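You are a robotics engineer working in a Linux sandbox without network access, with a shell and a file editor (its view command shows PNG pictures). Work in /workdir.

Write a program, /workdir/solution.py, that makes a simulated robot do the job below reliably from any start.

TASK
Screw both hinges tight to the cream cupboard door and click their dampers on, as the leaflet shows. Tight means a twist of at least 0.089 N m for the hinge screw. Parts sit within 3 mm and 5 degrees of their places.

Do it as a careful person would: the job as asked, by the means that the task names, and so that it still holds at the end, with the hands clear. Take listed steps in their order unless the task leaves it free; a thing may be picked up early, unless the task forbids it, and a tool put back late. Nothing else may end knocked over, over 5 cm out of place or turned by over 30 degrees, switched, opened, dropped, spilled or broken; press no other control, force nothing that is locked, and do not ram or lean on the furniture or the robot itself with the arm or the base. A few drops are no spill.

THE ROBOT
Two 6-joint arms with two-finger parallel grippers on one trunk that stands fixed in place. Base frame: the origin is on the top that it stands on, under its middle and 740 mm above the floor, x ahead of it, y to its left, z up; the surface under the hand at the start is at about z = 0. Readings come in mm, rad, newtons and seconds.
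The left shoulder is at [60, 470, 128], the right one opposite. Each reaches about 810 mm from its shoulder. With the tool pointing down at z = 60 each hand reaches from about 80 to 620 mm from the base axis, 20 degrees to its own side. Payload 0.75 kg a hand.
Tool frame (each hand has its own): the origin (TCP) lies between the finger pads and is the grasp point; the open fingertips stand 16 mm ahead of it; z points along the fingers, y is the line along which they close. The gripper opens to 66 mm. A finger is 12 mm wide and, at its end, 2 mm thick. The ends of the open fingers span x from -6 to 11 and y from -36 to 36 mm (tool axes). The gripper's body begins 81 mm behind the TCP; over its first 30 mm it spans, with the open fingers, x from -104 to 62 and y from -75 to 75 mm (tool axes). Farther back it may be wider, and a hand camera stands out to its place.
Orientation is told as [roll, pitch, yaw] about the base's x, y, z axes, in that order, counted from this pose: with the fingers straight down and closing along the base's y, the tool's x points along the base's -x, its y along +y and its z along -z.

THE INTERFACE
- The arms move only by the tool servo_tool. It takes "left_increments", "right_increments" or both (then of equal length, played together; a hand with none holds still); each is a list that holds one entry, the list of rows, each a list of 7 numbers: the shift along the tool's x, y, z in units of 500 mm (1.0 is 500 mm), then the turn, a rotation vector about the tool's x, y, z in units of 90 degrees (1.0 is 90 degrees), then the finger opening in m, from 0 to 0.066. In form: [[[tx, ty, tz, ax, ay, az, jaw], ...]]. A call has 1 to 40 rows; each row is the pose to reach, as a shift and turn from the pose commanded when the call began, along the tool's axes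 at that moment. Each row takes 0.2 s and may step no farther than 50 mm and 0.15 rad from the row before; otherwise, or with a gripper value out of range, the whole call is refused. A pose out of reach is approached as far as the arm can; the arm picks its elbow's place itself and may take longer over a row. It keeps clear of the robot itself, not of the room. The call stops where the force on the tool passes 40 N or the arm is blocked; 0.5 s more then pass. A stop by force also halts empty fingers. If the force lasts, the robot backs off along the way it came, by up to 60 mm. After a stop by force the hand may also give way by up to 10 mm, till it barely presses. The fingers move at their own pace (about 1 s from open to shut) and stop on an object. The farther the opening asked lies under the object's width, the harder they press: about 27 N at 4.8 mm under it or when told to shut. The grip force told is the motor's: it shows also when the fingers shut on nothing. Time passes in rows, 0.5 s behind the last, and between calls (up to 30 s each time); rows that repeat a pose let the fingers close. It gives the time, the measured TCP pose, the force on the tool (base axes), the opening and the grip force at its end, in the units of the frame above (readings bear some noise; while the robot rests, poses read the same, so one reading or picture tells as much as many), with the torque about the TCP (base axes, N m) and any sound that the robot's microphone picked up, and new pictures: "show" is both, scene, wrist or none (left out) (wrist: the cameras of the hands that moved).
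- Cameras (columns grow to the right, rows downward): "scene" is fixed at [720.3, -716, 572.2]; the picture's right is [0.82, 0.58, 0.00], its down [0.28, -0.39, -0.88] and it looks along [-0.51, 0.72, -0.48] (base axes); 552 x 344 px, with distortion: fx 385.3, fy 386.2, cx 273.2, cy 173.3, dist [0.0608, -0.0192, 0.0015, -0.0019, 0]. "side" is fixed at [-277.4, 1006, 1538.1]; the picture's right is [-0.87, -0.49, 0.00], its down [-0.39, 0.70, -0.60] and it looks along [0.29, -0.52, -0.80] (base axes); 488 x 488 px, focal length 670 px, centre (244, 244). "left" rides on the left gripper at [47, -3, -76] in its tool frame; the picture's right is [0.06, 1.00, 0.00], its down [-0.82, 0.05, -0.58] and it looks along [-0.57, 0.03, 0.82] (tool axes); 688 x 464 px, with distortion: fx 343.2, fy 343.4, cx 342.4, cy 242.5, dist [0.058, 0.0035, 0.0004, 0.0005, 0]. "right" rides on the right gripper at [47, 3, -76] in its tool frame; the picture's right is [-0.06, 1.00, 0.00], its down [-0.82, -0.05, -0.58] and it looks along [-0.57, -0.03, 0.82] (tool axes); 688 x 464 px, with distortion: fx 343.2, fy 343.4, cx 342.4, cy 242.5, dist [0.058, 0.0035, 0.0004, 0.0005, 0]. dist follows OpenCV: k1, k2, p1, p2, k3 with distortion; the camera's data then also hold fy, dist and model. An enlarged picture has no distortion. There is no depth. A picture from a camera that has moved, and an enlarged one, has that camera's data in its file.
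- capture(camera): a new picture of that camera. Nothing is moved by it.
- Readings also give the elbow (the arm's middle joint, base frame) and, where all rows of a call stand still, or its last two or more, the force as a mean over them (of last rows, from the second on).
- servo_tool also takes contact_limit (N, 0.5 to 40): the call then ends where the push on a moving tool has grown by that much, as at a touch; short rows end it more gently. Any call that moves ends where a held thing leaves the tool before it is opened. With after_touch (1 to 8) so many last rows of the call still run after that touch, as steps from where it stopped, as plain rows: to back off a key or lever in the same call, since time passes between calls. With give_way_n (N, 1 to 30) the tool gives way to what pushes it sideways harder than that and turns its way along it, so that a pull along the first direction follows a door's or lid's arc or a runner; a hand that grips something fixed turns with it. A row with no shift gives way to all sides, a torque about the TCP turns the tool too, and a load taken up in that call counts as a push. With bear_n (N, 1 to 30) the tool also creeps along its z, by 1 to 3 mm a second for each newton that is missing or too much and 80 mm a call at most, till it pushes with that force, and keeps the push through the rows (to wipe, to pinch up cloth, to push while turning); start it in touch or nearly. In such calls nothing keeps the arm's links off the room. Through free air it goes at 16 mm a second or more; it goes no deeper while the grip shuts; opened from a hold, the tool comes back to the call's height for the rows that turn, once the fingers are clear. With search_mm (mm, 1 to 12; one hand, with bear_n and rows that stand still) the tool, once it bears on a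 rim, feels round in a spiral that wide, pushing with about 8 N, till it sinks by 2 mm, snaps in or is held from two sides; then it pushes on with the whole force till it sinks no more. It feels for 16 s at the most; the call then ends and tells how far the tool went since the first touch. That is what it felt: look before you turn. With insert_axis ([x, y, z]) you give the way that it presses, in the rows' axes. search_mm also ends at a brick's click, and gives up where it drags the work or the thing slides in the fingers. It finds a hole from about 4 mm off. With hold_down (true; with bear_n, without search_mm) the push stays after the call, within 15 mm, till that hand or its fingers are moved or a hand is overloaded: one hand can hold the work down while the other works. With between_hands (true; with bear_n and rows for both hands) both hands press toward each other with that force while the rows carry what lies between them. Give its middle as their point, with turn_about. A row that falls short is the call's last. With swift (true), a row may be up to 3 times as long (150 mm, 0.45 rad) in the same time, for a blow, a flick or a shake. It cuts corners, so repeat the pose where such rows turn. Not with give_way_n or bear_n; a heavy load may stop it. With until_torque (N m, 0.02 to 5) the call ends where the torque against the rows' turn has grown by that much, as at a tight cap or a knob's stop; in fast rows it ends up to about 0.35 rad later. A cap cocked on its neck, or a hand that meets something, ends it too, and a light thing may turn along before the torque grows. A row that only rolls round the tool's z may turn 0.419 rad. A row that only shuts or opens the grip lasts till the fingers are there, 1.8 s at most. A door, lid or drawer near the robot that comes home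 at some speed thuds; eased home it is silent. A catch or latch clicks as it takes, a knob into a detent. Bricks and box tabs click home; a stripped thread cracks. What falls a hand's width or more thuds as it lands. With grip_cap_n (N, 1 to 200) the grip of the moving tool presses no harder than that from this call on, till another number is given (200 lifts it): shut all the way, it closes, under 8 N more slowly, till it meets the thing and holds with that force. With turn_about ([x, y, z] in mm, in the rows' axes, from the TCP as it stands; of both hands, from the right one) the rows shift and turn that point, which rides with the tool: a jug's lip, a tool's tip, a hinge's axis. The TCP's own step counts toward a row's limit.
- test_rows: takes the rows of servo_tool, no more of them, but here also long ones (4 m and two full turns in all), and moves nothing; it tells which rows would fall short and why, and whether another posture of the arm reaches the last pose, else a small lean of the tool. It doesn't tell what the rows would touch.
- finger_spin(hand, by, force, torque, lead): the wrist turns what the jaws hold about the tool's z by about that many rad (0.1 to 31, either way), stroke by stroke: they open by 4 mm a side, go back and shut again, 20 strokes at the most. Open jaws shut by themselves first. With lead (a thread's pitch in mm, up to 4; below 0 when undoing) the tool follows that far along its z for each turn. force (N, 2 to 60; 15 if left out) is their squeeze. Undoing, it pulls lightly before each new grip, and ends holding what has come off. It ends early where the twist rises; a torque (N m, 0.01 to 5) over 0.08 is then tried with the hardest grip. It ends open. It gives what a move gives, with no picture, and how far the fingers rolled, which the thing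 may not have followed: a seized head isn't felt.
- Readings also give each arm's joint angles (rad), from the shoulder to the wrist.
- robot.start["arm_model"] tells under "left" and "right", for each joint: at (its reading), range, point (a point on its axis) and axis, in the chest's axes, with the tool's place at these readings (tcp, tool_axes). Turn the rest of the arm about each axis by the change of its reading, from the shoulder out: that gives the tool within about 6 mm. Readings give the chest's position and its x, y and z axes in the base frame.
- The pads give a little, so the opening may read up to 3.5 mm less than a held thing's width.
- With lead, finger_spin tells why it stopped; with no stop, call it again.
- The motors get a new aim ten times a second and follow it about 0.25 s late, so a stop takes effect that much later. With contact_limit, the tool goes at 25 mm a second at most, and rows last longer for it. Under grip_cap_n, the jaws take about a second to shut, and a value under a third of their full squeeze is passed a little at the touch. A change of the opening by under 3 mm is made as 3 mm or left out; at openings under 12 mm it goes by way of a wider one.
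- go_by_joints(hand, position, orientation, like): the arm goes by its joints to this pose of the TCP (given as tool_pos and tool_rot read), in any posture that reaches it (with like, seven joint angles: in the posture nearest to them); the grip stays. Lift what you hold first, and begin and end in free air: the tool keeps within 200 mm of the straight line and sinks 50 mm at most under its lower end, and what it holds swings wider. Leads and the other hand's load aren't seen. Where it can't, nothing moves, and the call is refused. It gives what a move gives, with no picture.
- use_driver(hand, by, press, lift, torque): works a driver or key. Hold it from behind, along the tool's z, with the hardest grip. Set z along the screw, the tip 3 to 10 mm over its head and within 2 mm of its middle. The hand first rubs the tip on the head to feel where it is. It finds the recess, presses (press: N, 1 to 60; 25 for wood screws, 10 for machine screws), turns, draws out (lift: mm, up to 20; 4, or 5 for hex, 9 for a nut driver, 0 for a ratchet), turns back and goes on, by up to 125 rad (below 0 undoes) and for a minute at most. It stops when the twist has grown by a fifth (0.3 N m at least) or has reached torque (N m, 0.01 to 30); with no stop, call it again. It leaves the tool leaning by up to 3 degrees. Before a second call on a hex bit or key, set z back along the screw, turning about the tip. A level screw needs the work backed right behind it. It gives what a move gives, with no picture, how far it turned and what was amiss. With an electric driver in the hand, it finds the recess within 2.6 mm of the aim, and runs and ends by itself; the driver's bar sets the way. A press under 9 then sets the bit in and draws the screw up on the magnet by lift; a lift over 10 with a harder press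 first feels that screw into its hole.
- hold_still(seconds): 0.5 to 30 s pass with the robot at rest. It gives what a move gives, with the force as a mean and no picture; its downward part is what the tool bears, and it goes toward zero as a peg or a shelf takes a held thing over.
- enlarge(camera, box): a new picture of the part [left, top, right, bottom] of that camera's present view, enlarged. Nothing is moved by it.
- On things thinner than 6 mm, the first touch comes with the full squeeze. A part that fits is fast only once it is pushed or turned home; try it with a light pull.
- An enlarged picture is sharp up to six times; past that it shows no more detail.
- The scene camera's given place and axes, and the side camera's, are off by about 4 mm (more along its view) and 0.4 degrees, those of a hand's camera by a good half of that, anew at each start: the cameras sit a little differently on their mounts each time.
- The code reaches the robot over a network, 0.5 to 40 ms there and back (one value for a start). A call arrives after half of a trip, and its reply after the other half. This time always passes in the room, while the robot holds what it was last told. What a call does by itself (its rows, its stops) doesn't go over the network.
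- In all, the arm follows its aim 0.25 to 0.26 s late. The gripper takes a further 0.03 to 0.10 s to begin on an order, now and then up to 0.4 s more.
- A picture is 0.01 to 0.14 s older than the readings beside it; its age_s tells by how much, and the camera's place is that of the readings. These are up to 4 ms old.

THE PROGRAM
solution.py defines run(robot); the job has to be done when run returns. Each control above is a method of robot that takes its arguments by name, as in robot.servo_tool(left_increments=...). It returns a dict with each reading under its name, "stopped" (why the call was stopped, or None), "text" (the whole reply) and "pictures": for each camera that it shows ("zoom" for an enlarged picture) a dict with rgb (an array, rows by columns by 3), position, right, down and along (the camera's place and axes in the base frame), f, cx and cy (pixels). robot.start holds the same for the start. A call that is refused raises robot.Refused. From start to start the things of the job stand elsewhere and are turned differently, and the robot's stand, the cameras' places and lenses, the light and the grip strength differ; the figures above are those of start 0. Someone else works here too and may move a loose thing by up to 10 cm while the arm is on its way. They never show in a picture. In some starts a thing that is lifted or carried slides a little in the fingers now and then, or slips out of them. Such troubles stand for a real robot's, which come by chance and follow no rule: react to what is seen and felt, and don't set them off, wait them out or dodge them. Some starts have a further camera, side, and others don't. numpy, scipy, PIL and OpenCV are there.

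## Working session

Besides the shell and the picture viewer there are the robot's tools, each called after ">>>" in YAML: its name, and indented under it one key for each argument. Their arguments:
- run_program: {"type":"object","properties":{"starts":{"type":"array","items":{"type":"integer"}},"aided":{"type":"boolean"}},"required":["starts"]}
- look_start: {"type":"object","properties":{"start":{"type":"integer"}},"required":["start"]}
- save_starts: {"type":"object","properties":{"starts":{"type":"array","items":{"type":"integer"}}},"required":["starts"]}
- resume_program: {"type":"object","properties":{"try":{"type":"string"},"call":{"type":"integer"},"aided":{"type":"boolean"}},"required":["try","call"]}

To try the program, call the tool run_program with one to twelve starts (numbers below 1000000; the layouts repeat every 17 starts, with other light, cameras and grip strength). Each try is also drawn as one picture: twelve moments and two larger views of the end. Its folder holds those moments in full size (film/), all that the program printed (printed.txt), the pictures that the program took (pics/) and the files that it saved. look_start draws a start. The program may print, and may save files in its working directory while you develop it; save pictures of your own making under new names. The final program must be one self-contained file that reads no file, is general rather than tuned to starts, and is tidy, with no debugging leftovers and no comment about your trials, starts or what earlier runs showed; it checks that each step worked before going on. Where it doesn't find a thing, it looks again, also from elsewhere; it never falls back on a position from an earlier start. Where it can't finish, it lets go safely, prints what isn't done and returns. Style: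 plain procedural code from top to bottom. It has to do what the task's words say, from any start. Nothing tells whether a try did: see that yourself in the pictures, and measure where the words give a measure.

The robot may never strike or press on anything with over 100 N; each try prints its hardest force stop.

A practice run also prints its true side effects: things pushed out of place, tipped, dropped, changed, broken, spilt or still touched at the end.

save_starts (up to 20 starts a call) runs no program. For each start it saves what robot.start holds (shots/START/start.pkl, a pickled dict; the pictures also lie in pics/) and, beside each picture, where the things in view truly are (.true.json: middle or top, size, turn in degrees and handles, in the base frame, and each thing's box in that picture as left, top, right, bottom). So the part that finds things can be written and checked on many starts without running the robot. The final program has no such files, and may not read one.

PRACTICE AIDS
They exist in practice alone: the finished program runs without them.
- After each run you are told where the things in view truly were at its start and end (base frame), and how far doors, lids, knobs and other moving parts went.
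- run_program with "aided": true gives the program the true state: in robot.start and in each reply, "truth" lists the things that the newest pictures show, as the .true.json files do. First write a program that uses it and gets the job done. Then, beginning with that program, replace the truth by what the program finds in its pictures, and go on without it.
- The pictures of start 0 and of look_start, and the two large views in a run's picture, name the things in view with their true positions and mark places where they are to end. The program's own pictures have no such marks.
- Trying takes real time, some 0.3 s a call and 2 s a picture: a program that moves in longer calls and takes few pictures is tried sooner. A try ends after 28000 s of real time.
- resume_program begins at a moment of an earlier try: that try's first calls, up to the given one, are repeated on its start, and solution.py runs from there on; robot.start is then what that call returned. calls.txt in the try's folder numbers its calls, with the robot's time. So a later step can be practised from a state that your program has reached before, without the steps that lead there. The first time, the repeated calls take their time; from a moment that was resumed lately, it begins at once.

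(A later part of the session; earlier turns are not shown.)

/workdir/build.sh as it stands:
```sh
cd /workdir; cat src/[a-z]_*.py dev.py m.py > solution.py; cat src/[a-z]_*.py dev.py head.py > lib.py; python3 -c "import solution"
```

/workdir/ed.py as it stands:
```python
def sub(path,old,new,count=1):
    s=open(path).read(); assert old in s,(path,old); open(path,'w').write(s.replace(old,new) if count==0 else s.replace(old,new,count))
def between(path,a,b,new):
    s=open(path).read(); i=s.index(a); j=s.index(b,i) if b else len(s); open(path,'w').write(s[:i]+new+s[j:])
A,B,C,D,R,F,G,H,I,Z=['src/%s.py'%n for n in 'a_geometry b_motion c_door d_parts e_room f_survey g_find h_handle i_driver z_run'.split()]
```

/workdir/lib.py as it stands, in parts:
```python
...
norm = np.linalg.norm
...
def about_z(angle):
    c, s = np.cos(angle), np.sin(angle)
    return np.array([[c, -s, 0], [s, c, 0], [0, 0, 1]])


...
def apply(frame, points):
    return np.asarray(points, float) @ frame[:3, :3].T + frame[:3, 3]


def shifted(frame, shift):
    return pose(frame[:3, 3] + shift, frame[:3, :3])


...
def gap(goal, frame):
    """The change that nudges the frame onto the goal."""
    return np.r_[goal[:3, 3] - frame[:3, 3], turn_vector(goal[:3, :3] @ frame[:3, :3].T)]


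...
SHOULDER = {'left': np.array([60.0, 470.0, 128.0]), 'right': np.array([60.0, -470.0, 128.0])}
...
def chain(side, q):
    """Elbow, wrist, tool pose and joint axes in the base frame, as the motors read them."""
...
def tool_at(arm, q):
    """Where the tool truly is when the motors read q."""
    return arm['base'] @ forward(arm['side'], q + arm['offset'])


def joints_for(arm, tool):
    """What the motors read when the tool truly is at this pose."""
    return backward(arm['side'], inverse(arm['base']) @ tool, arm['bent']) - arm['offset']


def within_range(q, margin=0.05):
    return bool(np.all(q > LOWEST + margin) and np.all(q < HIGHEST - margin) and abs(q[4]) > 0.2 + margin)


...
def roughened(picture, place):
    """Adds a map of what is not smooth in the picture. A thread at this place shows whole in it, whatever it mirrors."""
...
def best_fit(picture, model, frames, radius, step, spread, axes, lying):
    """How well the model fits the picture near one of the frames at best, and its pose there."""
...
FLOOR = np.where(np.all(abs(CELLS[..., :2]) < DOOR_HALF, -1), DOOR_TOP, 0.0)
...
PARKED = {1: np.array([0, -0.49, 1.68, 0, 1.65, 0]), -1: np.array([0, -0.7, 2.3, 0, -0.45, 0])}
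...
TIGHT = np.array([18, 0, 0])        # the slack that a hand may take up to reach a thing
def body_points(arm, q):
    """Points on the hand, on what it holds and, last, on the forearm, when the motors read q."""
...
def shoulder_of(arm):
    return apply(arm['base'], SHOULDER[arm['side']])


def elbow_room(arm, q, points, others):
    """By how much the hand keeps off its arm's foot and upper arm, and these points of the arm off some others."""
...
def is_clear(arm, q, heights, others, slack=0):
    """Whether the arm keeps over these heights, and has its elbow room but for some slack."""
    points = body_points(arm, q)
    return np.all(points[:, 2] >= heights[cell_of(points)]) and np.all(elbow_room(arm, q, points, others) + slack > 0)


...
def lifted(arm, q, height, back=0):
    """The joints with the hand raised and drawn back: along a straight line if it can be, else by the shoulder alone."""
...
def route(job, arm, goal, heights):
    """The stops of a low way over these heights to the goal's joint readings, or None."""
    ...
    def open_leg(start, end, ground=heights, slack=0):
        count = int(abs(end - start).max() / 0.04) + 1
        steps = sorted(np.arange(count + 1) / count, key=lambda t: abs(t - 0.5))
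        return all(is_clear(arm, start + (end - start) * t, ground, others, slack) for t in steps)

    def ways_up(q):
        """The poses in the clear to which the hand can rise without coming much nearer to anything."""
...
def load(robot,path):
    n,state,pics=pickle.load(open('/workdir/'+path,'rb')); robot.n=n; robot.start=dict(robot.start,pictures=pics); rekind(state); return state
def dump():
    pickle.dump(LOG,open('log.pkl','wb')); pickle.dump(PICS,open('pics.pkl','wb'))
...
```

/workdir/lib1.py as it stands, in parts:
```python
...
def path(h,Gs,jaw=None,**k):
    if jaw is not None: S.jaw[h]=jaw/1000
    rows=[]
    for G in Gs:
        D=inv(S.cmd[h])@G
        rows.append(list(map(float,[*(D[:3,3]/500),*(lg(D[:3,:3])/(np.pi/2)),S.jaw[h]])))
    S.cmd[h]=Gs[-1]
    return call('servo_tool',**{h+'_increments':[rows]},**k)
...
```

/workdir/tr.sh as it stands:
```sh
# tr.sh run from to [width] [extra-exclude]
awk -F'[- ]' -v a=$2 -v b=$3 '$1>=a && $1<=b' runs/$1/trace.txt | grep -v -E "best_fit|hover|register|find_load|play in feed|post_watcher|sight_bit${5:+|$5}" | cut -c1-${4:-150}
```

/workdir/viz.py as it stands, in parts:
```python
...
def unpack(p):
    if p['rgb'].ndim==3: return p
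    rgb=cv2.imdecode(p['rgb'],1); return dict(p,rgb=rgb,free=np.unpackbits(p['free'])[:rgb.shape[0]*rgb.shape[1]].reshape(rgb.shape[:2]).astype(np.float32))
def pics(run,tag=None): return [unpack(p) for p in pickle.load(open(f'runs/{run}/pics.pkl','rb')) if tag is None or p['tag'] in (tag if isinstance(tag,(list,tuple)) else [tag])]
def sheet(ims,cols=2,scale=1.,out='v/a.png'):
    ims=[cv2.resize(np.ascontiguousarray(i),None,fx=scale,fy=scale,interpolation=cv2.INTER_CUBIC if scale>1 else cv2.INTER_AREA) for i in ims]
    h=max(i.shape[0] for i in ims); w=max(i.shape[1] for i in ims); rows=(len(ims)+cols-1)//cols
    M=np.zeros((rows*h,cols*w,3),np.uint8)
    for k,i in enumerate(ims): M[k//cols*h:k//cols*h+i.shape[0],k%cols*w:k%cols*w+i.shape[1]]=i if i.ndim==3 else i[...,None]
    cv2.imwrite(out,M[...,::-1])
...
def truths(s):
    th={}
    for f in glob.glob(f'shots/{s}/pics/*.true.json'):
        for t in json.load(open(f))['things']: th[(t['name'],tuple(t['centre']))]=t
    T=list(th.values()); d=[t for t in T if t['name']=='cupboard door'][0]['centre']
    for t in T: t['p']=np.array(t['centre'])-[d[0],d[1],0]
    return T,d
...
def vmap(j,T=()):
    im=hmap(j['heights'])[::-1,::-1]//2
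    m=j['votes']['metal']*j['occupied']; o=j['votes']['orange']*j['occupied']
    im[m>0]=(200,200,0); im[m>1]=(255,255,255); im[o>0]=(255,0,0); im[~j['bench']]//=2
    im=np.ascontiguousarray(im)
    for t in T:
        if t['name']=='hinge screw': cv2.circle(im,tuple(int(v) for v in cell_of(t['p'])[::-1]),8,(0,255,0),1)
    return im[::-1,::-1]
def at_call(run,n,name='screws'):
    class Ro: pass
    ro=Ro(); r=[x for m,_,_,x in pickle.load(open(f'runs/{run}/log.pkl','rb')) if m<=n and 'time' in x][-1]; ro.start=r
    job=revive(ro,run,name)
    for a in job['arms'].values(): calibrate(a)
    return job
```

```bash
cd /workdir && cat src/f_survey.py src/c_door.py
```

```text
# ---------------------------------------------------------------- getting to know the arms and the bench

SPARSE = (slice(2, None, 5), slice(2, None, 5))
COLOUR_HEIGHTS = {'metal': 5.0, 'orange': 12.0, 'green': 170.0, 'yellow': 150.0}


def chroma(picture):
    """For each pixel how much redder than green and how much greener than blue it is."""
    red, green, blue = np.log(blurred(picture['rgb'], 0.9) + 6).transpose(2, 0, 1)
    return np.dstack([red - green, green - blue])


def in_view(robot, arm, tool, points):
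    """Which points the camera sees past the open fingers with the tool at this pose."""
    camera = tool @ arm['mount']
    pixels = project(robot.start['pictures'][arm['side']], points, camera)
    return ((points - camera[:3, 3]) @ camera[:3, 2] > 40) & (sample(arm['open view'], pixels) > 0.5)


def view_door(robot, arm):
    """Adds the present view of the door to the arm's calibration."""
    picture = look(robot, arm)
    found = locate_camera(picture, len(arm['views']) < 4)
    if found is not None:
        arm['views'].append((arm['q'], *found))
        calibrate(arm)
        face = project(picture, grid(np.linspace(-70, 100, 12), np.linspace(-150, 150, 12), [DOOR_TOP]), found[0])
        arm['creams'].append(np.median(sample(chroma(picture), face[sample(picture['free'], face) > 0.5]), axis=0))


def calibrate_arm(robot, job, arm, count, distances, steepest):
    """Looks at the door from postures that differ as much as they can."""
    random, rim, tools = job['random'], door_edges()[0], []
    for _ in range(2500):
        target = np.array([random.uniform(-130, 0), random.uniform(-130, 130), DOOR_TOP])
        rotation = leaned(*random.uniform(-np.pi, np.pi, 2), random.uniform(0, steepest))
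        tools.append(aimed(arm, target, rotation, random.uniform(*distances), random.uniform(0.1, 0.7)))
    tools = (tool for tool in tools if tool[2, 3] > 70 and in_view(robot, arm, tool, BORES).any()
             and in_view(robot, arm, tool, rim).mean() > 0.45)
    choices, visited = list(itertools.islice(viewpoints(job, arm, tools), 120)), [view[0] for view in arm['views']]
    wanted = len(arm['views']) + count
    for _ in range(2 * count):
        if not choices or len(arm['views']) >= wanted:
            break
        novelty = [min([norm((q - old) * [3, 2, 1.5, 1.5, 1.5, 0.5]) for old in visited] + [9]) - 0.1 * effort(arm, q)
                   for q in choices]
        visited.append(choices.pop(np.argmax(novelty)))
        if travel(robot, job, arm, visited[-1]):
            view_door(robot, arm)


def lookout(arm, inward):
    """The joints with the hand high over the bench, and the arm turned toward the middle by an angle."""
    shoulder = SHOULDER[arm['side']]
    waist = -np.sign(shoulder[1]) * inward
    return backward(arm['side'], pose(shoulder * [1, 1, 0] + level(waist) * 410 + UP * 330, attitude(0.8 * waist, -0.05)))


def meet_door(robot, job):
    """Finds the door, which sets the work frame, and gets a first calibration of both arms from high up."""
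    arms = list(job['arms'].values())
    for arm in arms:
        arm['open view'] = dress(robot.start['pictures'][arm['side']], arm)['free']
        swing(robot, arm, [lifted(arm, arm['q'], max(330 - tool_now(arm)[2, 3], 15))])
        synchronise(robot, arm)
        swing(robot, arm, [PARKED[1]])
    for arm in arms:
        for waist in (1.0, 0.7, 1.3):
            swing(robot, arm, [lookout(arm, waist)])
            door = find_door(look(robot, arm))
            if door is not None:
                break
        swing(robot, arm, [PARKED[1]])
        if door is None:
            return False
        arm['first base'] = inverse(door)
    for arm in arms:
        arm['base'] = arm['first base']
    for arm in arms:
        calibrate_arm(robot, job, arm, 6, (380, 520), 0.7)
        park(robot, job, arm)
    return all(len(arm['views']) >= 3 for arm in arms)


def colour_masks(arm, picture):
    """The pixels that show bare table or door, and those of each colour of the things."""
    red, yellow = (chroma(picture) - np.median(arm['creams'], axis=0)).transpose(2, 0, 1)
    pixels = grid(*map(np.arange, red.shape), [0])[:, 1::-1]
    on_door = np.all(abs(on_plane(picture, pixels, DOOR_TOP)[:, :2]) < DOOR_HALF, axis=1).reshape(red.shape)
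    bright = blurred(picture['rgb'][..., 1], 0.9) > 0.82 * cv2.medianBlur(picture['rgb'][..., 1].copy(), 31)
    cream = (np.hypot(red, 0.7 * yellow) < 0.06) & bright
    yellow = yellow - np.median(np.r_[yellow[(red > 0.14) & (red < 0.42)], 0])        # now counted from the table's
    grey = red < np.maximum(cv2.medianBlur(np.clip(500 * red, 0, 255).astype(np.uint8), 31) / 500 - 0.05, 0.06)
    return {'bare': np.where(on_door, cream, ~grey & (red < 0.45) & (yellow < 0.03 + 0.1 * red)),
            'metal': grey & (red < 0.2) & (yellow < np.where(bright & on_door, 0.01, 0.04)),
            'orange': (red > 0.22) & (yellow > 0.17) & (yellow < 1.5 * red + 0.05),
            'green': (red < -0.15) & (yellow > 0.4 * red + 0.11), 'yellow': (red > 0) & (yellow > 0.3 + 0.7 * red)}


def note_picture(job, arm, picture):
    """Clears the cells of the map that the picture shows bare, and counts the colours over the others."""
    masks, eye = colour_masks(arm, picture), picture['pose'][:3, 3]

    def distances(mask, height):
        """For each cell how far it lies from the mask's edge, inside of it, as a share of the likely error."""
        points = CELLS + np.maximum(FLOOR, height)[..., None] * UP
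        pixels, depth = project(picture, points), (points - eye) @ picture['pose'][:3, 2]
        inside = sample(cv2.distanceTransform(mask.astype(np.uint8), cv2.DIST_L2, 3), pixels)
        seen = (sample(picture['free'], pixels) > 0.9) & (depth > 40) & (norm((CELLS - eye)[..., :2], axis=-1) < 1.3 * eye[2])
        return inside * depth / picture['f'] / (2 + 0.005 * abs(depth)), seen

    inside, seen = distances(masks['bare'] & (picture['free'] > 0.5), 2.0)
    job['occupied'] &= ~(seen & (inside > 1))
    job['sightings'] += seen
    for colour, height in COLOUR_HEIGHTS.items():
        outside, seen = distances(~masks[colour], height)
        job['votes'][colour] += seen * np.where(outside < 1, 1, -1)
    update_heights(job)


def survey(robot, job, arm, wanted):
    """Takes pictures till the wanted cells of the map are known to be bare or have been seen three times."""
    if not wanted.any():
        return
    arm['jaw'] = 66.0
    random, points = job['random'], CELLS[SPARSE]
    tools = (aimed(arm, target, leaned(*random.uniform(-np.pi, np.pi, 2), random.uniform(0, 0.6)),
                   random.uniform(290, 480), random.uniform(0.1, 0.6)) for target in random.choice(CELLS[wanted], 1500))
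    choices = list(itertools.islice(viewpoints(job, arm, tools), 200))
    covers = [in_view(robot, arm, tool, points) & (norm((points - tool[:3, 3])[..., :2], axis=-1) < tool[2, 3] + 30)
              for tool in (tool_at(arm, q) for q in choices)]
    for _ in range(14):
        need = (wanted * job['occupied'] * np.maximum(1 - job['sightings'] / 3, 0) ** 1.5)[SPARSE]
        gains = [need[cells].sum() / (1 + 0.06 * effort(arm, q)) for q, cells in zip(choices, covers)]
        if max(gains, default=0) < 0.005 * wanted[SPARSE].sum() + 1:
            break
        covers.pop(np.argmax(gains))
        if travel(robot, job, arm, choices.pop(np.argmax(gains))):
            note_picture(job, arm, look(robot, arm))


def survey_again(robot, job, wanted):
    """Forgets what lay on these cells, and has each arm look at those on its side."""
    wanted = wanted & job['bench']
    job['occupied'] |= wanted
    job['tried'] &= ~wanted
    for counts in [job['sightings'], *job['votes'].values()]:
        counts[wanted] = 0
    update_heights(job)
    for arm in job['arms'].values():
        other = arm['other']
        nearer = norm(CELLS - shoulder_of(arm), axis=-1) < norm(CELLS - shoulder_of(other), axis=-1) + 80
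        if (nearer & wanted & job['occupied'] & (job['sightings'] < 2)).sum() > 200 and park(robot, job, other):
            survey(robot, job, arm, wanted & nearer)


def strongest(weights, size):
    """Where a patch of this size holds the most weight."""
    score = cv2.blur(weights.astype(np.float32), (int(size / CELL) | 1,) * 2)
    return CELLS[np.unravel_index(score.argmax(), score.shape)]


def map_tall_things(job):
    """Takes wide things for tall ones, save for the arms' own feet, and guesses where the electric driver stands."""
    occupied = job['occupied'] & (FLOOR == 0)
    wide = occupied & (widened(widened(~occupied, 36) == 0, 48) > 0)
    job['tall'] = TALL * wide
    for arm in job['arms'].values():
        job['tall'][disc(shoulder_of(arm), 190)] = 0
        job['tall'][disc(shoulder_of(arm), 70)] = 200
        job['tall'][disc(arm['base'][:3, 3], 60)] = 80
        job['tall'][disc(arm['base'][:3, 3], 38)] = 1000
        job['bench'] &= ~disc(shoulder_of(arm), 120)
    green = strongest(job['votes']['green'] * occupied, 30)
    yellow = strongest(job['votes']['yellow'] * occupied * disc(green, 130), 18)
    job['driver'] = pose(green + UP * STANDING, about_z(heading(yellow - green) + np.pi / 2))
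    door_rims = (widened(FLOOR, 10) > 0) & (widened(FLOOR == 0, 10) > 0) | disc(BORES[0], 31) | disc(BORES[1], 31)
    job['occupied'] &= ~door_rims
    job['bench'] &= (job['tall'] == 0) & ~wide & ~door_rims
    update_heights(job)


def map_tool_block(job, driver_height):
    """Enters the tool block in the map, with the electric driver and the hand driver that stands to its right."""
    block = footprint(apply(job['driver'], grid([-35, 35], [-138, 52], [0])), 6)
    job['tall'] = np.where(block, BLOCK_TOP + 2, job['tall'] * (widened(block, 45) == 0))
    job['tall'][disc(apply(job['driver'], [0, -85, 0]), 24)] = 200
    job['tall'][disc(job['driver'][:3, 3], 34)] = driver_height
    job['bench'] &= ~block
    update_heights(job)


def locate_driver(robot, job):
    """Looks for the electric driver round where it is thought to stand. False if it doesn't show."""
    arm, target = job['arms']['right'], job['driver'][:3, 3] + UP * 30
    arm['jaw'] = 66.0
    set_calibration(arm, arm['fit'])
    frames = [job['driver'] @ pose(rotation=about_z(step * 0.15)) for step in range(-4, 5)]
    for q, _ in watch_posts(dict(job, tall=FLOOR), arm, target, (260, 340), (0.3, 0.8))[:4]:
        if travel(robot, job, arm, q):
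            frame = match(green_only(look(robot, arm)), handle_model, frames, 110, 2.0, [8, 8, 0.3, 0, 0, 0.15], lying=True)
            if frame is not None:
                job['driver'] = frame
                map_tool_block(job, 230)
                return True
    return False


def new_job(robot):
    job = dict(arms=new_arms(robot.start), random=np.random.default_rng(1), home=None,
               tall=np.full(FLOOR.shape, TALL), occupied=np.ones(FLOOR.shape, bool), sightings=np.zeros(FLOOR.shape),
               tried=np.zeros(FLOOR.shape, bool), votes={colour: np.zeros(FLOOR.shape) for colour in COLOUR_HEIGHTS})
    update_heights(job)
    return job


def get_ready(robot, job):
    """Calibrates the arms and maps the bench."""
    if not meet_door(robot, job):
        return False
    left, right = job['arms'].values()
    ahead, aside, _ = np.moveaxis(apply(inverse(left['base']), CELLS), -1, 0)
    job['bench'] = ((ahead > 30) & (ahead < 720) & (abs(aside) < 620)
                    & (disc(shoulder_of(left), 680) | disc(shoulder_of(right), 680) | (FLOOR > 0)))
    survey_again(robot, job, job['bench'])
    map_tall_things(job)
    park(robot, job, left)
    locate_driver(robot, job)
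    for arm in (right, left):
        park(robot, job, arm['other'])
        calibrate_arm(robot, job, arm, 9, (170, 300), 0.85)
    return True


# ---------------------------------------------------------------- pictures


def project(picture, points, camera=None):
    camera = picture['pose'] if camera is None else camera
    local = (np.asarray(points, float) - camera[:3, 3]) @ camera[:3, :3]
    depth = np.maximum(local[..., 2], 1e-3)
    x, y = local[..., 0] / depth, local[..., 1] / depth
    if 'dist' in picture:
        k1, k2, p1, p2, k3 = picture['dist']
        r2 = np.minimum(x * x + y * y, 4)
        scale = 1 + r2 * (k1 + r2 * (k2 + r2 * k3))
        x, y = x * scale + 2 * p1 * x * y + p2 * (r2 + 2 * x * x), y * scale + p1 * (r2 + 2 * y * y) + 2 * p2 * x * y
    return np.stack([picture['f'] * x + picture['cx'], picture.get('fy', picture['f']) * y + picture['cy']], -1)


def rays(picture, pixels):
    matrix = np.array([[picture['f'], 0, picture['cx']], [0, picture.get('fy', picture['f']), picture['cy']], [0, 0, 1]])
    flat = cv2.undistortPoints(np.array(pixels, float).reshape(-1, 1, 2), matrix,
                               np.array(picture.get('dist', np.zeros(5)), float)).reshape(-1, 2)
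    return np.c_[flat, np.ones(len(flat))] @ picture['pose'][:3, :3].T


def on_plane(picture, pixels, height):
    eye, ways = picture['pose'][:3, 3], rays(picture, pixels)
    return eye + ways * ((height - eye[2]) / np.minimum(ways[:, 2], -0.05))[:, None]


def sample(image, pixels):
    """The image's values at these pixels, and zero outside of it."""
    flat = np.clip(pixels, -9, 9999).astype(np.float32).reshape(-1, 2)
    block = np.vstack([flat, np.zeros((-len(flat) % 512, 2), np.float32)]).reshape(-1, 512, 2)
    values = cv2.remap(image, block, None, cv2.INTER_LINEAR)
    return values.reshape((-1,) + image.shape[2:])[:len(flat)].reshape(pixels.shape[:-1] + image.shape[2:])


def blurred(image, sigma):
    return cv2.GaussianBlur(np.asarray(image, np.float32), (0, 0), sigma)


def finger_points(width, sign):
    """Corners of one finger in the tool frame."""
    sections = [(16, -2.6, 6.9, 1.8), (-10, -7, 12, 9), (-45, -16, 20, 24), (-81, -20, 20, 26)]
    return np.array([[x, sign * (width / 2 + y), z] for z, x0, x1, thick in sections
                     for x in (x0, x1) for y in (0, thick)], float)


def without_fingers(picture, arm):
    """The picture with this arm's fingers taken out of its mask of free pixels."""
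    free = picture['free'].astype(np.uint8)
    for sign in (-1, 1):
        corners = project(picture, apply(tool_now(arm), finger_points(arm['width'], sign)[:12]))
        cv2.fillConvexPoly(free, cv2.convexHull(np.clip(corners, -9999, 9999).astype(np.int32)), 0)
    return dict(picture, free=cv2.erode(free, np.ones((9, 9), np.uint8), borderValue=0).astype(np.float32))


def dress(picture, arm):
    """Adds the camera's true pose, and a mask of what the hand's own fingers leave free."""
    return without_fingers(dict(picture, pose=camera_now(arm), free=np.ones(picture['rgb'].shape[:2])), arm)


def look(robot, arm):
    return dress(robot.capture(camera=arm['side'])['pictures'][arm['side']], arm)


def zoom(robot, arm, centre, radius):
    """An enlarged picture of the ball round a point, or None if that is out of view."""
    lens, camera = robot.start['pictures'][arm['side']], camera_now(arm)
    middle = project(lens, centre, camera)
    half = max(39.0, lens['f'] * radius / max((centre - camera[:3, 3]) @ camera[:3, 2], 30))
    size = np.array(lens['rgb'].shape[1::-1])
    if np.any(middle < 0) or np.any(middle > size):
        return None
    half = np.minimum([1.48 * half, half], size / 2)
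    middle = np.clip(middle, half, size - half)
    box = np.r_[middle - half, middle + half].round().astype(int).tolist()
    return dress(robot.enlarge(camera=arm['side'], box=box)['pictures']['zoom'], arm)


# ---------------------------------------------------------------- the door, and calibration on it

DOOR_HALF = np.array([123.0, 173.0])
DOOR_TOP = 18.0
BORES = np.array([[-100.5, 100.0, DOOR_TOP], [-100.5, -100.0, DOOR_TOP]])
BORE_RADIUS = 17.4
SCREW_PLACES = np.array([[6.0, 24.0, 0.0], [6.0, -24.0, 0.0]])       # from the middle of a cup
PILOTS = (BORES[:, None] + SCREW_PLACES).reshape(-1, 3)
CALIBRATION_SPREAD = np.r_[[0.04] * 6, [3, 3, 5, 0.005, 0.005, 0.005], [60, 60, 5, 0.008, 0.008, 0.05]]


def ring(centre, radius, count):
    angles = np.arange(count) * 2 * np.pi / count
    outward = np.c_[np.cos(angles), np.sin(angles), np.zeros(count)]
    return np.asarray(centre, float) + radius * outward, outward


def outline(corners, height, spacing):
    """Points along a counter-clockwise polygon, with their outward normals."""
    points, normals = [], []
    for a, b in zip(np.array(corners, float), np.roll(corners, -1, 0)):
        count = max(1, int(round(norm(b - a) / spacing)))
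        for t in (np.arange(count) + 0.5) / count:
            points.append([*(a + (b - a) * t), height])
            normals.append(np.array([b[1] - a[1], a[0] - b[0], 0]) / norm(b - a))
    return np.array(points), np.array(normals)


def rectangle(x0, x1, y0, y1):
    return [(x0, y0), (x1, y0), (x1, y1), (x0, y1)]


def door_edges():
    """Points on the rim of the door's top face, with normals that point away from the cream."""
    parts = [outline(rectangle(-DOOR_HALF[0], DOOR_HALF[0], -DOOR_HALF[1], DOOR_HALF[1]), DOOR_TOP, 6.5)]
    for bore in BORES:
        points, outward = ring(bore, BORE_RADIUS, 28)
        parts.append((points, -outward))
    return np.vstack([p for p, _ in parts]), np.vstack([n for _, n in parts])


def edge_normals(picture, points, normals, tangents, camera=None):
    """The pixels of edge points and the edges' normals in the picture."""
    pixels = project(picture, points, camera)
    along = project(picture, points + 0.3 * tangents, camera) - pixels
    across = np.stack([along[..., 1], -along[..., 0]], -1) / (norm(along, axis=-1)[..., None] + 1e-9)
    side = ((project(picture, points + 0.3 * normals, camera) - pixels) * across).sum(-1)
    return pixels, across * np.where(side < 0, -1, 1)[..., None]


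def peaks(strength, offsets):
    """For each row the offset of its highest value, finer than the sampling, and that value."""
    best = np.clip(strength.argmax(1), 1, len(offsets) - 2)
    a, b, c = (strength[np.arange(len(best)), best + k] for k in (-1, 0, 1))
    fine = np.clip(0.5 * (a - c) / np.minimum(a - 2 * b + c, -1e-6), -1, 1)
    return offsets[best] + fine * (offsets[1] - offsets[0]), b


def find_pilots(picture, camera, green, cream):
    """Which pilot holes show as dark dots near their expected pixels, and where."""
    found, pixels = [], []
    for i, expected in enumerate(project(picture, PILOTS, camera)):
        radius = picture['f'] * 2.3 / max((PILOTS[i] - camera[:3, 3]) @ camera[:3, 2], 30)
        half = int(2 * radius + 7)
        x, y = expected.round().astype(int) - half
        patch = green[max(y, 0):max(y + 2 * half + 1, 0), max(x, 0):max(x + 2 * half + 1, 0)]
        if patch.shape != (2 * half + 1, 2 * half + 1):
            continue
        labels, count = ndimage.label(patch < 0.8 * cream)
        for label in range(1, count + 1):
            dot = labels == label
            if dot.sum() != dot[1:-1, 1:-1].sum() or dot.sum() > 12 * radius ** 2 + 20:
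                continue
            dot = ndimage.binary_dilation(dot, iterations=2)
            around = np.median(patch[ndimage.binary_dilation(dot) & ~dot])
            weights = np.clip(around - patch, 0, 0.5 * around) * dot + 1e-9
            centre = np.array(ndimage.center_of_mass(weights))[::-1] + (x, y)
            if norm(centre - expected) < 4:
                found.append(i)
                pixels.append(centre)
    return found, np.array(pixels).reshape(-1, 2)


def swing_onto_door(picture, green, cream, points, normals):
    """Turns the camera till the door's rim lies between cream and table."""
    rgb, camera = picture['rgb'].astype(np.float32), picture['pose']
    red = (rgb[..., 0] > 1.2 * rgb[..., 2]) & (green < 0.8 * cream)
    for width, step, count in ((7.5, 0.044, 3), (3.75, 0.017, 2)):
        inner, outer = blurred(green > 0.85 * cream, width / 3), blurred(red, width / 3)
        span = np.arange(-count, count + 1) * step
        cameras = [camera @ pose(rotation=turn(v)) for v in grid(span, span, span)]
        camera = max(cameras, key=lambda c: (sample(inner, project(picture, points - normals * width, c))
                                             * sample(outer, project(picture, points + normals * width, c))).sum())
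    return camera


def locate_camera(picture, rough):
    """The camera's pose from the door's rim, bores and pilot holes, with its weights; None if it is unsure."""
    green, camera = blurred(picture['rgb'][..., 1], 0.7), picture['pose']
    points, normals = door_edges()
    tangents, on_bore = np.cross(normals, UP), cdist(points, BORES).min(1) < BORE_RADIUS + 1
    face = project(picture, grid(np.linspace(-80, 100, 8), np.linspace(-150, 150, 8), [DOOR_TOP]))
    face = face[sample(picture['free'], face) > 0.5]
    if len(face) < 6:
        return None
    cream = np.percentile(sample(green, face), 80)
    if rough:
        camera = swing_onto_door(picture, green, cream, points, normals)
    for reach in (16, 12, 8, 5, 3, 2)[0 if rough else 2:]:
        pixels, across = edge_normals(picture, points, normals, tangents, camera)
        offsets = np.arange(-reach - 3, reach + 3.01, 0.5)
        profile = sample(green, pixels[:, None] + offsets[:, None] * across[:, None])
        inside = np.c_[np.repeat(profile[:, :1], 3, 1), profile[:, :-7]] > 0.8 * cream
        drop = (profile[:, :-4] - profile[:, 4:]) * inside * (1 - 0.3 * abs(offsets[2:-2]) / (reach + 3))
        offset, strength = peaks(drop, offsets[2:-2])
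        seen = pixels + offset[:, None] * across
        beyond = sample(picture['rgb'], seen + 3 * across).astype(float)
        side_face = ((project(picture, points * [1, 1, 0], camera) - pixels) * across).sum(1)
        usable = (sample(picture['free'], seen) > 0.9) & (on_bore | (reach > 8) | (side_face < 0.5) | (side_face > reach + 2))
        good = usable & (strength > 0.08 * cream) & (abs(offset) < reach) & (on_bore | (beyond[:, 0] > 1.15 * beyond[:, 2]))
        if good.sum() < 40:
            return None
        pilots, dots = find_pilots(picture, camera, green, cream) if reach < 6 else ([], np.zeros((0, 2)))

        def errors(change):
            moved = nudged(camera, change * [1, 1, 1, 0.01, 0.01, 0.01])
            return np.r_[((project(picture, points[good], moved) - seen[good]) * across[good]).sum(1),
                         2 * (project(picture, PILOTS[pilots], moved) - dots).ravel(), 0.003 * change]

        fit = least_squares(errors, np.zeros(6), loss='cauchy', f_scale=reach / 5, max_nfev=12)
        camera = nudged(camera, fit.x * [1, 1, 1, 0.01, 0.01, 0.01])
    if np.median(abs(fit.fun)) > 0.35 or np.sum(on_bore & good & (abs(offset) < 1)) < 0.4 * np.sum(on_bore & usable):
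        return None
    information = fit.jac.T @ fit.jac / 0.4 ** 2
    spread = np.linalg.inv(information) + np.diag([0.1, 0.1, 0.1, 0.06, 0.06, 0.06]) ** 2
    return camera, np.linalg.cholesky(np.linalg.inv(spread)).T * [1, 1, 1, 100, 100, 100]


def set_calibration(arm, fit):
    values = fit * CALIBRATION_SPREAD
    arm.update(fit=fit, offset=values[:6], mount=MOUNT[arm['side']] @ pose(values[6:9], turn(values[9:12])),
               base=pose(values[12:15], turn(values[15:])) @ arm['first base'])


def calibrate(arm):
    """Fits joint offsets, camera mount and the arm's place to all its views of the door."""
    def errors(fit):
        set_calibration(arm, fit)
        return np.concatenate([fit] + [weights @ gap(tool_at(arm, q) @ arm['mount'], camera)
                                       for q, camera, weights in arm['views']])

    fit = least_squares(errors, arm['fit'], loss='soft_l1' if len(arm['views']) < 8 else 'cauchy', f_scale=2.0, max_nfev=10, ftol=1e-3)
    set_calibration(arm, fit.x)
    return np.median(abs(fit.fun[18:]))


def find_door(picture):
    """The door's rough pose, from the largest cream patch of about its size; None without one."""
    cells = grid(np.arange(200, 680, 3), np.arange(-400, 400, 3), [DOOR_TOP]).reshape(160, -1, 3)
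    pixels = project(picture, cells)
    rgb = sample(picture['rgb'], pixels).astype(np.float32)
    bright = np.percentile(rgb[..., 1][rgb[..., 1] > 0], 93)
    cream = (rgb[..., 1] > 0.75 * bright) & (rgb[..., 1] > 0.88 * rgb[..., 0]) & (rgb[..., 2] < 0.97 * rgb[..., 1])
    hidden = sample(picture['free'], pixels) < 0.5
    votes = np.where(hidden, 0, np.where(cream, 1, -1)).astype(np.float32)
    size = (2 * DOOR_HALF[::-1] / 3).astype(int)
    score = cv2.blur(votes, tuple(size), borderType=cv2.BORDER_CONSTANT)
    best = np.unravel_index(score.argmax(), score.shape)
    return pose(cells[best] * [1, 1, 0]) if score.max() > 0.25 else None
```

```bash
cd /workdir && cat > t1.py <<'E'
from viz import *
for s in range(100,117):
    try: T,d=truths(s)
    except Exception as e: print(s,'none'); continue
    out=[]
    for nm in ('hinge screw','damper','hinge'):
        P=[t['p'][:2].round().astype(int).tolist() for t in T if t['name'].endswith(nm) ]
        out.append('%s %s'%(nm[-5:],P))
    print(s%17,int(d[1]),' '.join(out).replace(', ',','))
print(set(t['name'] for t in T))
E
python3 t1.py
```

```text
15 -20 screw [[-111,-483],[-210,-332],[-232,-235],[-147,-116]] amper [[104,308],[-332,108]] hinge [[-23,302],[-147,426]]
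16 -20 screw [[-264,-113],[-285,-70],[-145,-179],[-203,-171]] amper [[75,238],[-303,96]] hinge [[-192,341],[-11,405]]
0 80 screw [[-171,-37]] amper [[174,245],[-15,237]] hinge [[-297,236],[-65,376]]
1 -20 screw [[-238,-285],[-112,-224],[-223,-224],[-293,-125]] amper [[130,291],[-42,456]] hinge [[-166,378],[-278,-25]]
2 -20 screw [[-171,-12],[-18,-485]] amper [[-22,222],[-244,57]] hinge [[-216,310],[13,408]]
3 -70 screw [[-36,-475],[-123,-315],[-339,-80]] amper [[-266,4],[-7,335]] hinge [[177,283],[-152,344]]
4 -20 screw [[-154,-37]] amper [[73,282],[-37,253]] hinge [[-97,362],[-169,243]]
5 -20 screw [[-235,-402],[-296,-34],[-160,-409],[-173,-172]] amper [[-5,271],[94,232]] hinge [[-216,316],[-295,157]]
6 30 screw [[-146,-68]] amper [[-209,185],[60,417]] hinge [[94,316],[-196,47]]
7 -20 screw [[-15,-256],[-248,-72],[-307,-142]] amper [[190,384],[121,239]] hinge [[-28,333],[-199,205]]
8 -20 screw [[-298,-121],[-221,-158],[-291,-62]] amper [[-20,434],[-230,80]] hinge [[-160,475],[-247,242]]
9 -20 screw [[-287,-153],[-238,-148],[-117,-306],[-83,-450]] amper [[74,367],[-18,245]] hinge [[-161,424],[-142,253]]
10 -20 screw [[-115,-244]] amper [[-107,283],[-10,244]] hinge [[181,351],[-248,43]]
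11 30 screw [[-102,-239]] amper [[-270,100],[-40,383]] hinge [[-142,422],[-228,4]]
12 -20 screw [] amper [[-259,133],[207,301]] hinge [[-153,406],[-18,312]]
13 -20 screw [[-56,-253],[-115,-347]] amper [[92,346],[43,473]] hinge [[-259,258],[38,219]]
14 -70 screw [[-116,-243],[-197,28]] amper [[35,366],[-220,172]] hinge [[-177,484],[-78,336]]
{'hinge damper', 'cup hinge', 'hinge screw', 'electric cross screwdriver', 'leaflet', 'electric cross screwdriver shaft', 'cupboard door', 'way bar (green end pushed in: it drives in; red: o'}
```

```bash
cd /workdir && cp -r src src_old7 && cat > e1.py <<'E'
from ed import *
# foot model
between(R,"HAND_BALLS =","def body_points",'''TIGHT = np.array([10, 0, 0])        # the slack that a hand may take up to reach a thing


''')
between(R,"def elbow_room","def is_clear",'''def elbow_room(arm, q, points, others):
    """By how much the hand keeps off its arm's foot and upper arm, and these points of the arm off some others."""
    elbow, _, tool, _ = chain(arm['side'], q)
    half = (arm['jaw'] or arm['width']) / 2
    balls = np.array([[x, sign * y, z, radius] for x, y, z, radius in ((3, half, 7, 8), (0, half, -54, 35), (0, 55, -100, 35))
                      for sign in (-1, 1)])
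    centres = apply(tool, balls[:, :3]) - SHOULDER[arm['side']] * [1, 1, 0]
    off_foot = np.hypot(np.maximum(norm(centres[:, :2], axis=1) - 113, 0), np.maximum(centres[:, 2] - 89, 0)) - balls[:, 3]
    upper_arm = apply(arm['base'], np.linspace(SHOULDER[arm['side']], elbow, 9))
    return np.array([off_foot.min() - 10, cdist(points[:-32:2], upper_arm).min() - 62, cdist(points[::3], others).min() - 45])


''')
between(R,"    def ways_up(q):","def travel",'''    def ways_up(q, enough):
        """The poses in the clear to which the hand can rise without coming much nearer to anything."""
        slack = np.maximum(-elbow_room(arm, q, body_points(arm, q), others), 0) + [3, 5, 12]
        ground = job['tall'] - 3 if is_clear(arm, q, job['tall'] - 3, others, slack) else FLOOR - 99
        ups = []
        for aside, back in itertools.product((0, 60, -60), (0, -50, 60, 140)):
            if len(ups) < enough:
                ups += [up for up in (lifted(arm, q, height, back, aside) for height in (0, 15, 30, 55, 90, 140, 200, 280))
                        if within_range(up, 0.0) and open_leg(up, up) and open_leg(q, up, ground, slack)]
        return ups

    if not is_clear(arm, goal, FLOOR - 9, others, TIGHT):
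        return None
    drawn_back = [np.r_[q[0], PARKED[arm['bent']][1:]] for q in (arm['q'], (arm['q'] + goal) / 2, goal)]
    for enough in (3, 24):
        ups, overs = ways_up(arm['q'], enough), ways_up(goal, enough)
        pairs = sorted(itertools.product(range(len(ups)), range(len(overs))), key=sum)
        ways = itertools.chain(([ups[i], overs[k]] for i, k in pairs if open_leg(ups[i], overs[k])),
                               ([up, *via, over] for via in (drawn_back[1:2], drawn_back[::2]) if open_leg(via[0], via[-1])
                                for up in itertools.islice((up for up in ups if open_leg(up, via[0])), 1)
                                for over in overs if open_leg(via[-1], over)))
        for way in ways:
            stops = [arm['q'], *way, goal]
            return [b for a, b in zip(stops, stops[1:]) if abs(b - a).max() > 1e-4]
    return None


''')
between(R,"def lifted","def route",'''def lifted(arm, q, height, back=0, aside=0):
    """The joints with the hand raised, drawn back and set aside: along a straight line if it can be, else by the shoulder alone."""
    tool = tool_at(arm, q)
    straight = joints_for(arm, shifted(tool, about_z(q[0]) @ [-back, aside, height]))
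    if within_range(straight) and abs(straight - q).max() < 1.2:
        return straight
    return q + np.array([aside, -height, 0, 0, 0, 0]) / max(norm((tool[:3, 3] - shoulder_of(arm))[:2]), 250)


''')
E
python3 e1.py && sh build.sh && cat > t2.py <<'E'
from viz import *
import time
job=at_call('055_start205',581); L=job['arms']['left']; print(L['q'],L['jaw'])
t=time.time(); print(route(job,L,PARKED[1],job['roomy']),time.time()-t)
E
python3 t2.py
```

```text
[-1.19 -0.16  2.37  0.53  0.31 -1.7 ] 66.0
[array([-1.18, -0.37,  2.56,  0.49,  0.33, -1.65]), array([ 0.  , -0.49,  1.68, -0.  ,  1.65,  0.  ])] 0.727224588394165
```

```bash
cd /workdir && cat > e2.py <<'E'
from ed import *
between(R,"    if not is_clear(arm, goal, FLOOR - 9","def travel",'''    def link(ups, overs):
        """The stops from one of these poses to one of those: straight across, else with the arm drawn back."""
        for i, k in sorted(itertools.product(range(len(ups)), range(len(overs))), key=sum):
            if open_leg(ups[i], overs[k]):
                return [ups[i], overs[k]]
        drawn_back = [np.r_[q[0], PARKED[arm['bent']][1:]] for q in (arm['q'], (arm['q'] + goal) / 2, goal)]
        for via in (drawn_back[1:2], drawn_back[::2]):
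            up = next((up for up in ups if open_leg(up, via[0])), None)
            over = next((over for over in overs if open_leg(via[-1], over)), None)
            if up is not None and over is not None and open_leg(via[0], via[-1]):
                return [up, *via, over]
        return None

    for enough in (3, 24) if is_clear(arm, goal, FLOOR - 9, others, TIGHT) else ():
        stops = link(ways_up(arm['q'], enough), ways_up(goal, enough))
        if stops:
            return [b for a, b in zip([arm['q']] + stops, stops + [goal]) if abs(b - a).max() > 1e-4]
    return None


''')
E
python3 e2.py && sh build.sh && python3 t2.py; ls runs | tail -50 | tr '\n' ' '; cat > t3.py <<'E'
from viz import *
import os
rows=[]
for run in sorted(os.listdir('runs')):
    if not os.path.exists(f'runs/{run}/pics.pkl') or int(run[:3])<45: continue
    P=[p for p in pickle.load(open(f'runs/{run}/pics.pkl','rb')) if p['tag']=='start_screw']
    if not P: continue
    for p in P:
        p=unpack(p)
        if not p.get('fits'): continue
        slot=p['fits'][0][3]
        ro=roughened(p,slot[:3,3]); sp=[1,1,1,.1,.1,.1]
        a=best_fit(ro,started_model,[slot],3,0.3,sp,np.eye(3),False); b=best_fit(p,started_model,[slot],3,0.3,sp,np.eye(3),False); c=best_fit(p,head_model,[slot],3,0.3,sp,np.eye(3),False)
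        rows.append((run,p['n'],a[0],b[0],c[0],np.arccos(a[1][2,2]),np.arccos(b[1][2,2]),norm(gap(c[1],slot)[:3])))
pickle.dump(rows,open('standrows.pkl','wb'))
print(len(rows))
for r in rows:
    if r[2]<0.45 or r[5]>0.15: print(r[0],r[1],np.array(r[2:]))
A=np.array([r[2:] for r in rows]); print(np.percentile(A,[5,25,50,95],axis=0))
E
python3 t3.py
```

```text
[-1.19 -0.16  2.37  0.53  0.31 -1.7 ] 66.0
[array([-1.18, -0.37,  2.56,  0.49,  0.33, -1.65]), array([ 0.  , -0.49,  1.68, -0.  ,  1.65,  0.  ])] 0.6713166236877441
038_start0 038_start2 039_start0 039_start1 039_start2 039_start4 039_start5 039_start7 041_start0 041_start1 041_start16 041_start2 041_start4 042_start16 043_start16 044_start0 044_start1 044_start2 044_start4 044_start5 044_start6 045_start6 046_start6 047_start2 048_start1 049_start0 050_start0 050_start13 050_start4 050_start7 050_start8 050_start9 051_start9 052_start9 053_start8 054_start8 055_start205 055_start206 055_start207 055_start209 055_start210 055_start213 055_start214 055_start215 055_start216 055_start218 055_start219 055_start220 056_start214 057_start214 70
050_start13 266 [0.39 0.59 0.56 0.03 0.06 3.89]
055_start207 595 [0.   0.   0.   0.   0.   3.84]
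055_start213 224 [0.4  0.47 0.46 0.06 0.01 2.64]
055_start214 471 [0.36 0.61 0.61 0.12 0.04 2.25]
055_start220 372 [0.43 0.45 0.52 0.06 0.01 0.93]
[[0.41 0.43 0.44 0.02 0.01 0.95]
 [0.54 0.53 0.53 0.04 0.03 1.63]
 [0.62 0.61 0.6  0.07 0.05 2.16]
 [0.84 0.79 0.73 0.12 0.08 3.73]]
```

```bash
cd /workdir && cat > t4.py <<'E'
from viz import *
ims=[]
for run,n in (('055_start207',595),('055_start214',471)):
    p=[p for p in pics(run,'start_screw') if p['n']==n][0]
    im=p['rgb'].copy(); im[p['free']<0.5]//=2; ims.append(im)
sheet(ims,2,0.7)
E
python3 t4.py; sh tr.sh 055_start207 570 620 140
```

```text
576-578 sight_screw r blind None held [ 3.74  0.27 15.3 ] p44 skew-0 w 8.00 tip [ 0.12 -0.09  5.35] axis [-0.01  0.01  1.  ]
579   play in push_screw_in nose [-95.22  75.44  19.18] tips [-98.06  77.18  36.25] F (-6.00 -5.60 6.40) 
585-587 sight_screw r blind None held [ 4.16  0.09 15.29] p44 skew-1 w 8.00 tip [-0.01  0.4   3.59] axis [-0.05  0.03  1.  ]
588   play in push_screw_in nose [-94.79  76.61  18.99] tips [-98.65  78.48  36.18] F (3.80 3.50 8.20) 
590   play in push_screw_in nose [-92.95  76.44  15.62] tips [-98.55  78.67  36.18] F (3.10 1.30 9.40) 
599-599 relay_way 2.86 r <[-180.     3.     4.4] z[-0.98 -0.15  0.16]>
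599-599 choose_way r None
607   play in pick nose [-94.16  75.1   21.39] tips [-75.9   72.72  18.75] F (-0.40 0.20 5.30) 
604-611 pick r screw True [-80.39  73.17  23.74] w 7.60
611-611 relay_way 1.86 r <[-183.     9.     4.4] z[-0.97 -0.17  0.16]>
611-619 lay_down <[-183.     9.     4.4] z[-0.97 -0.17  0.16]>
619-619 choose_way l 0
```

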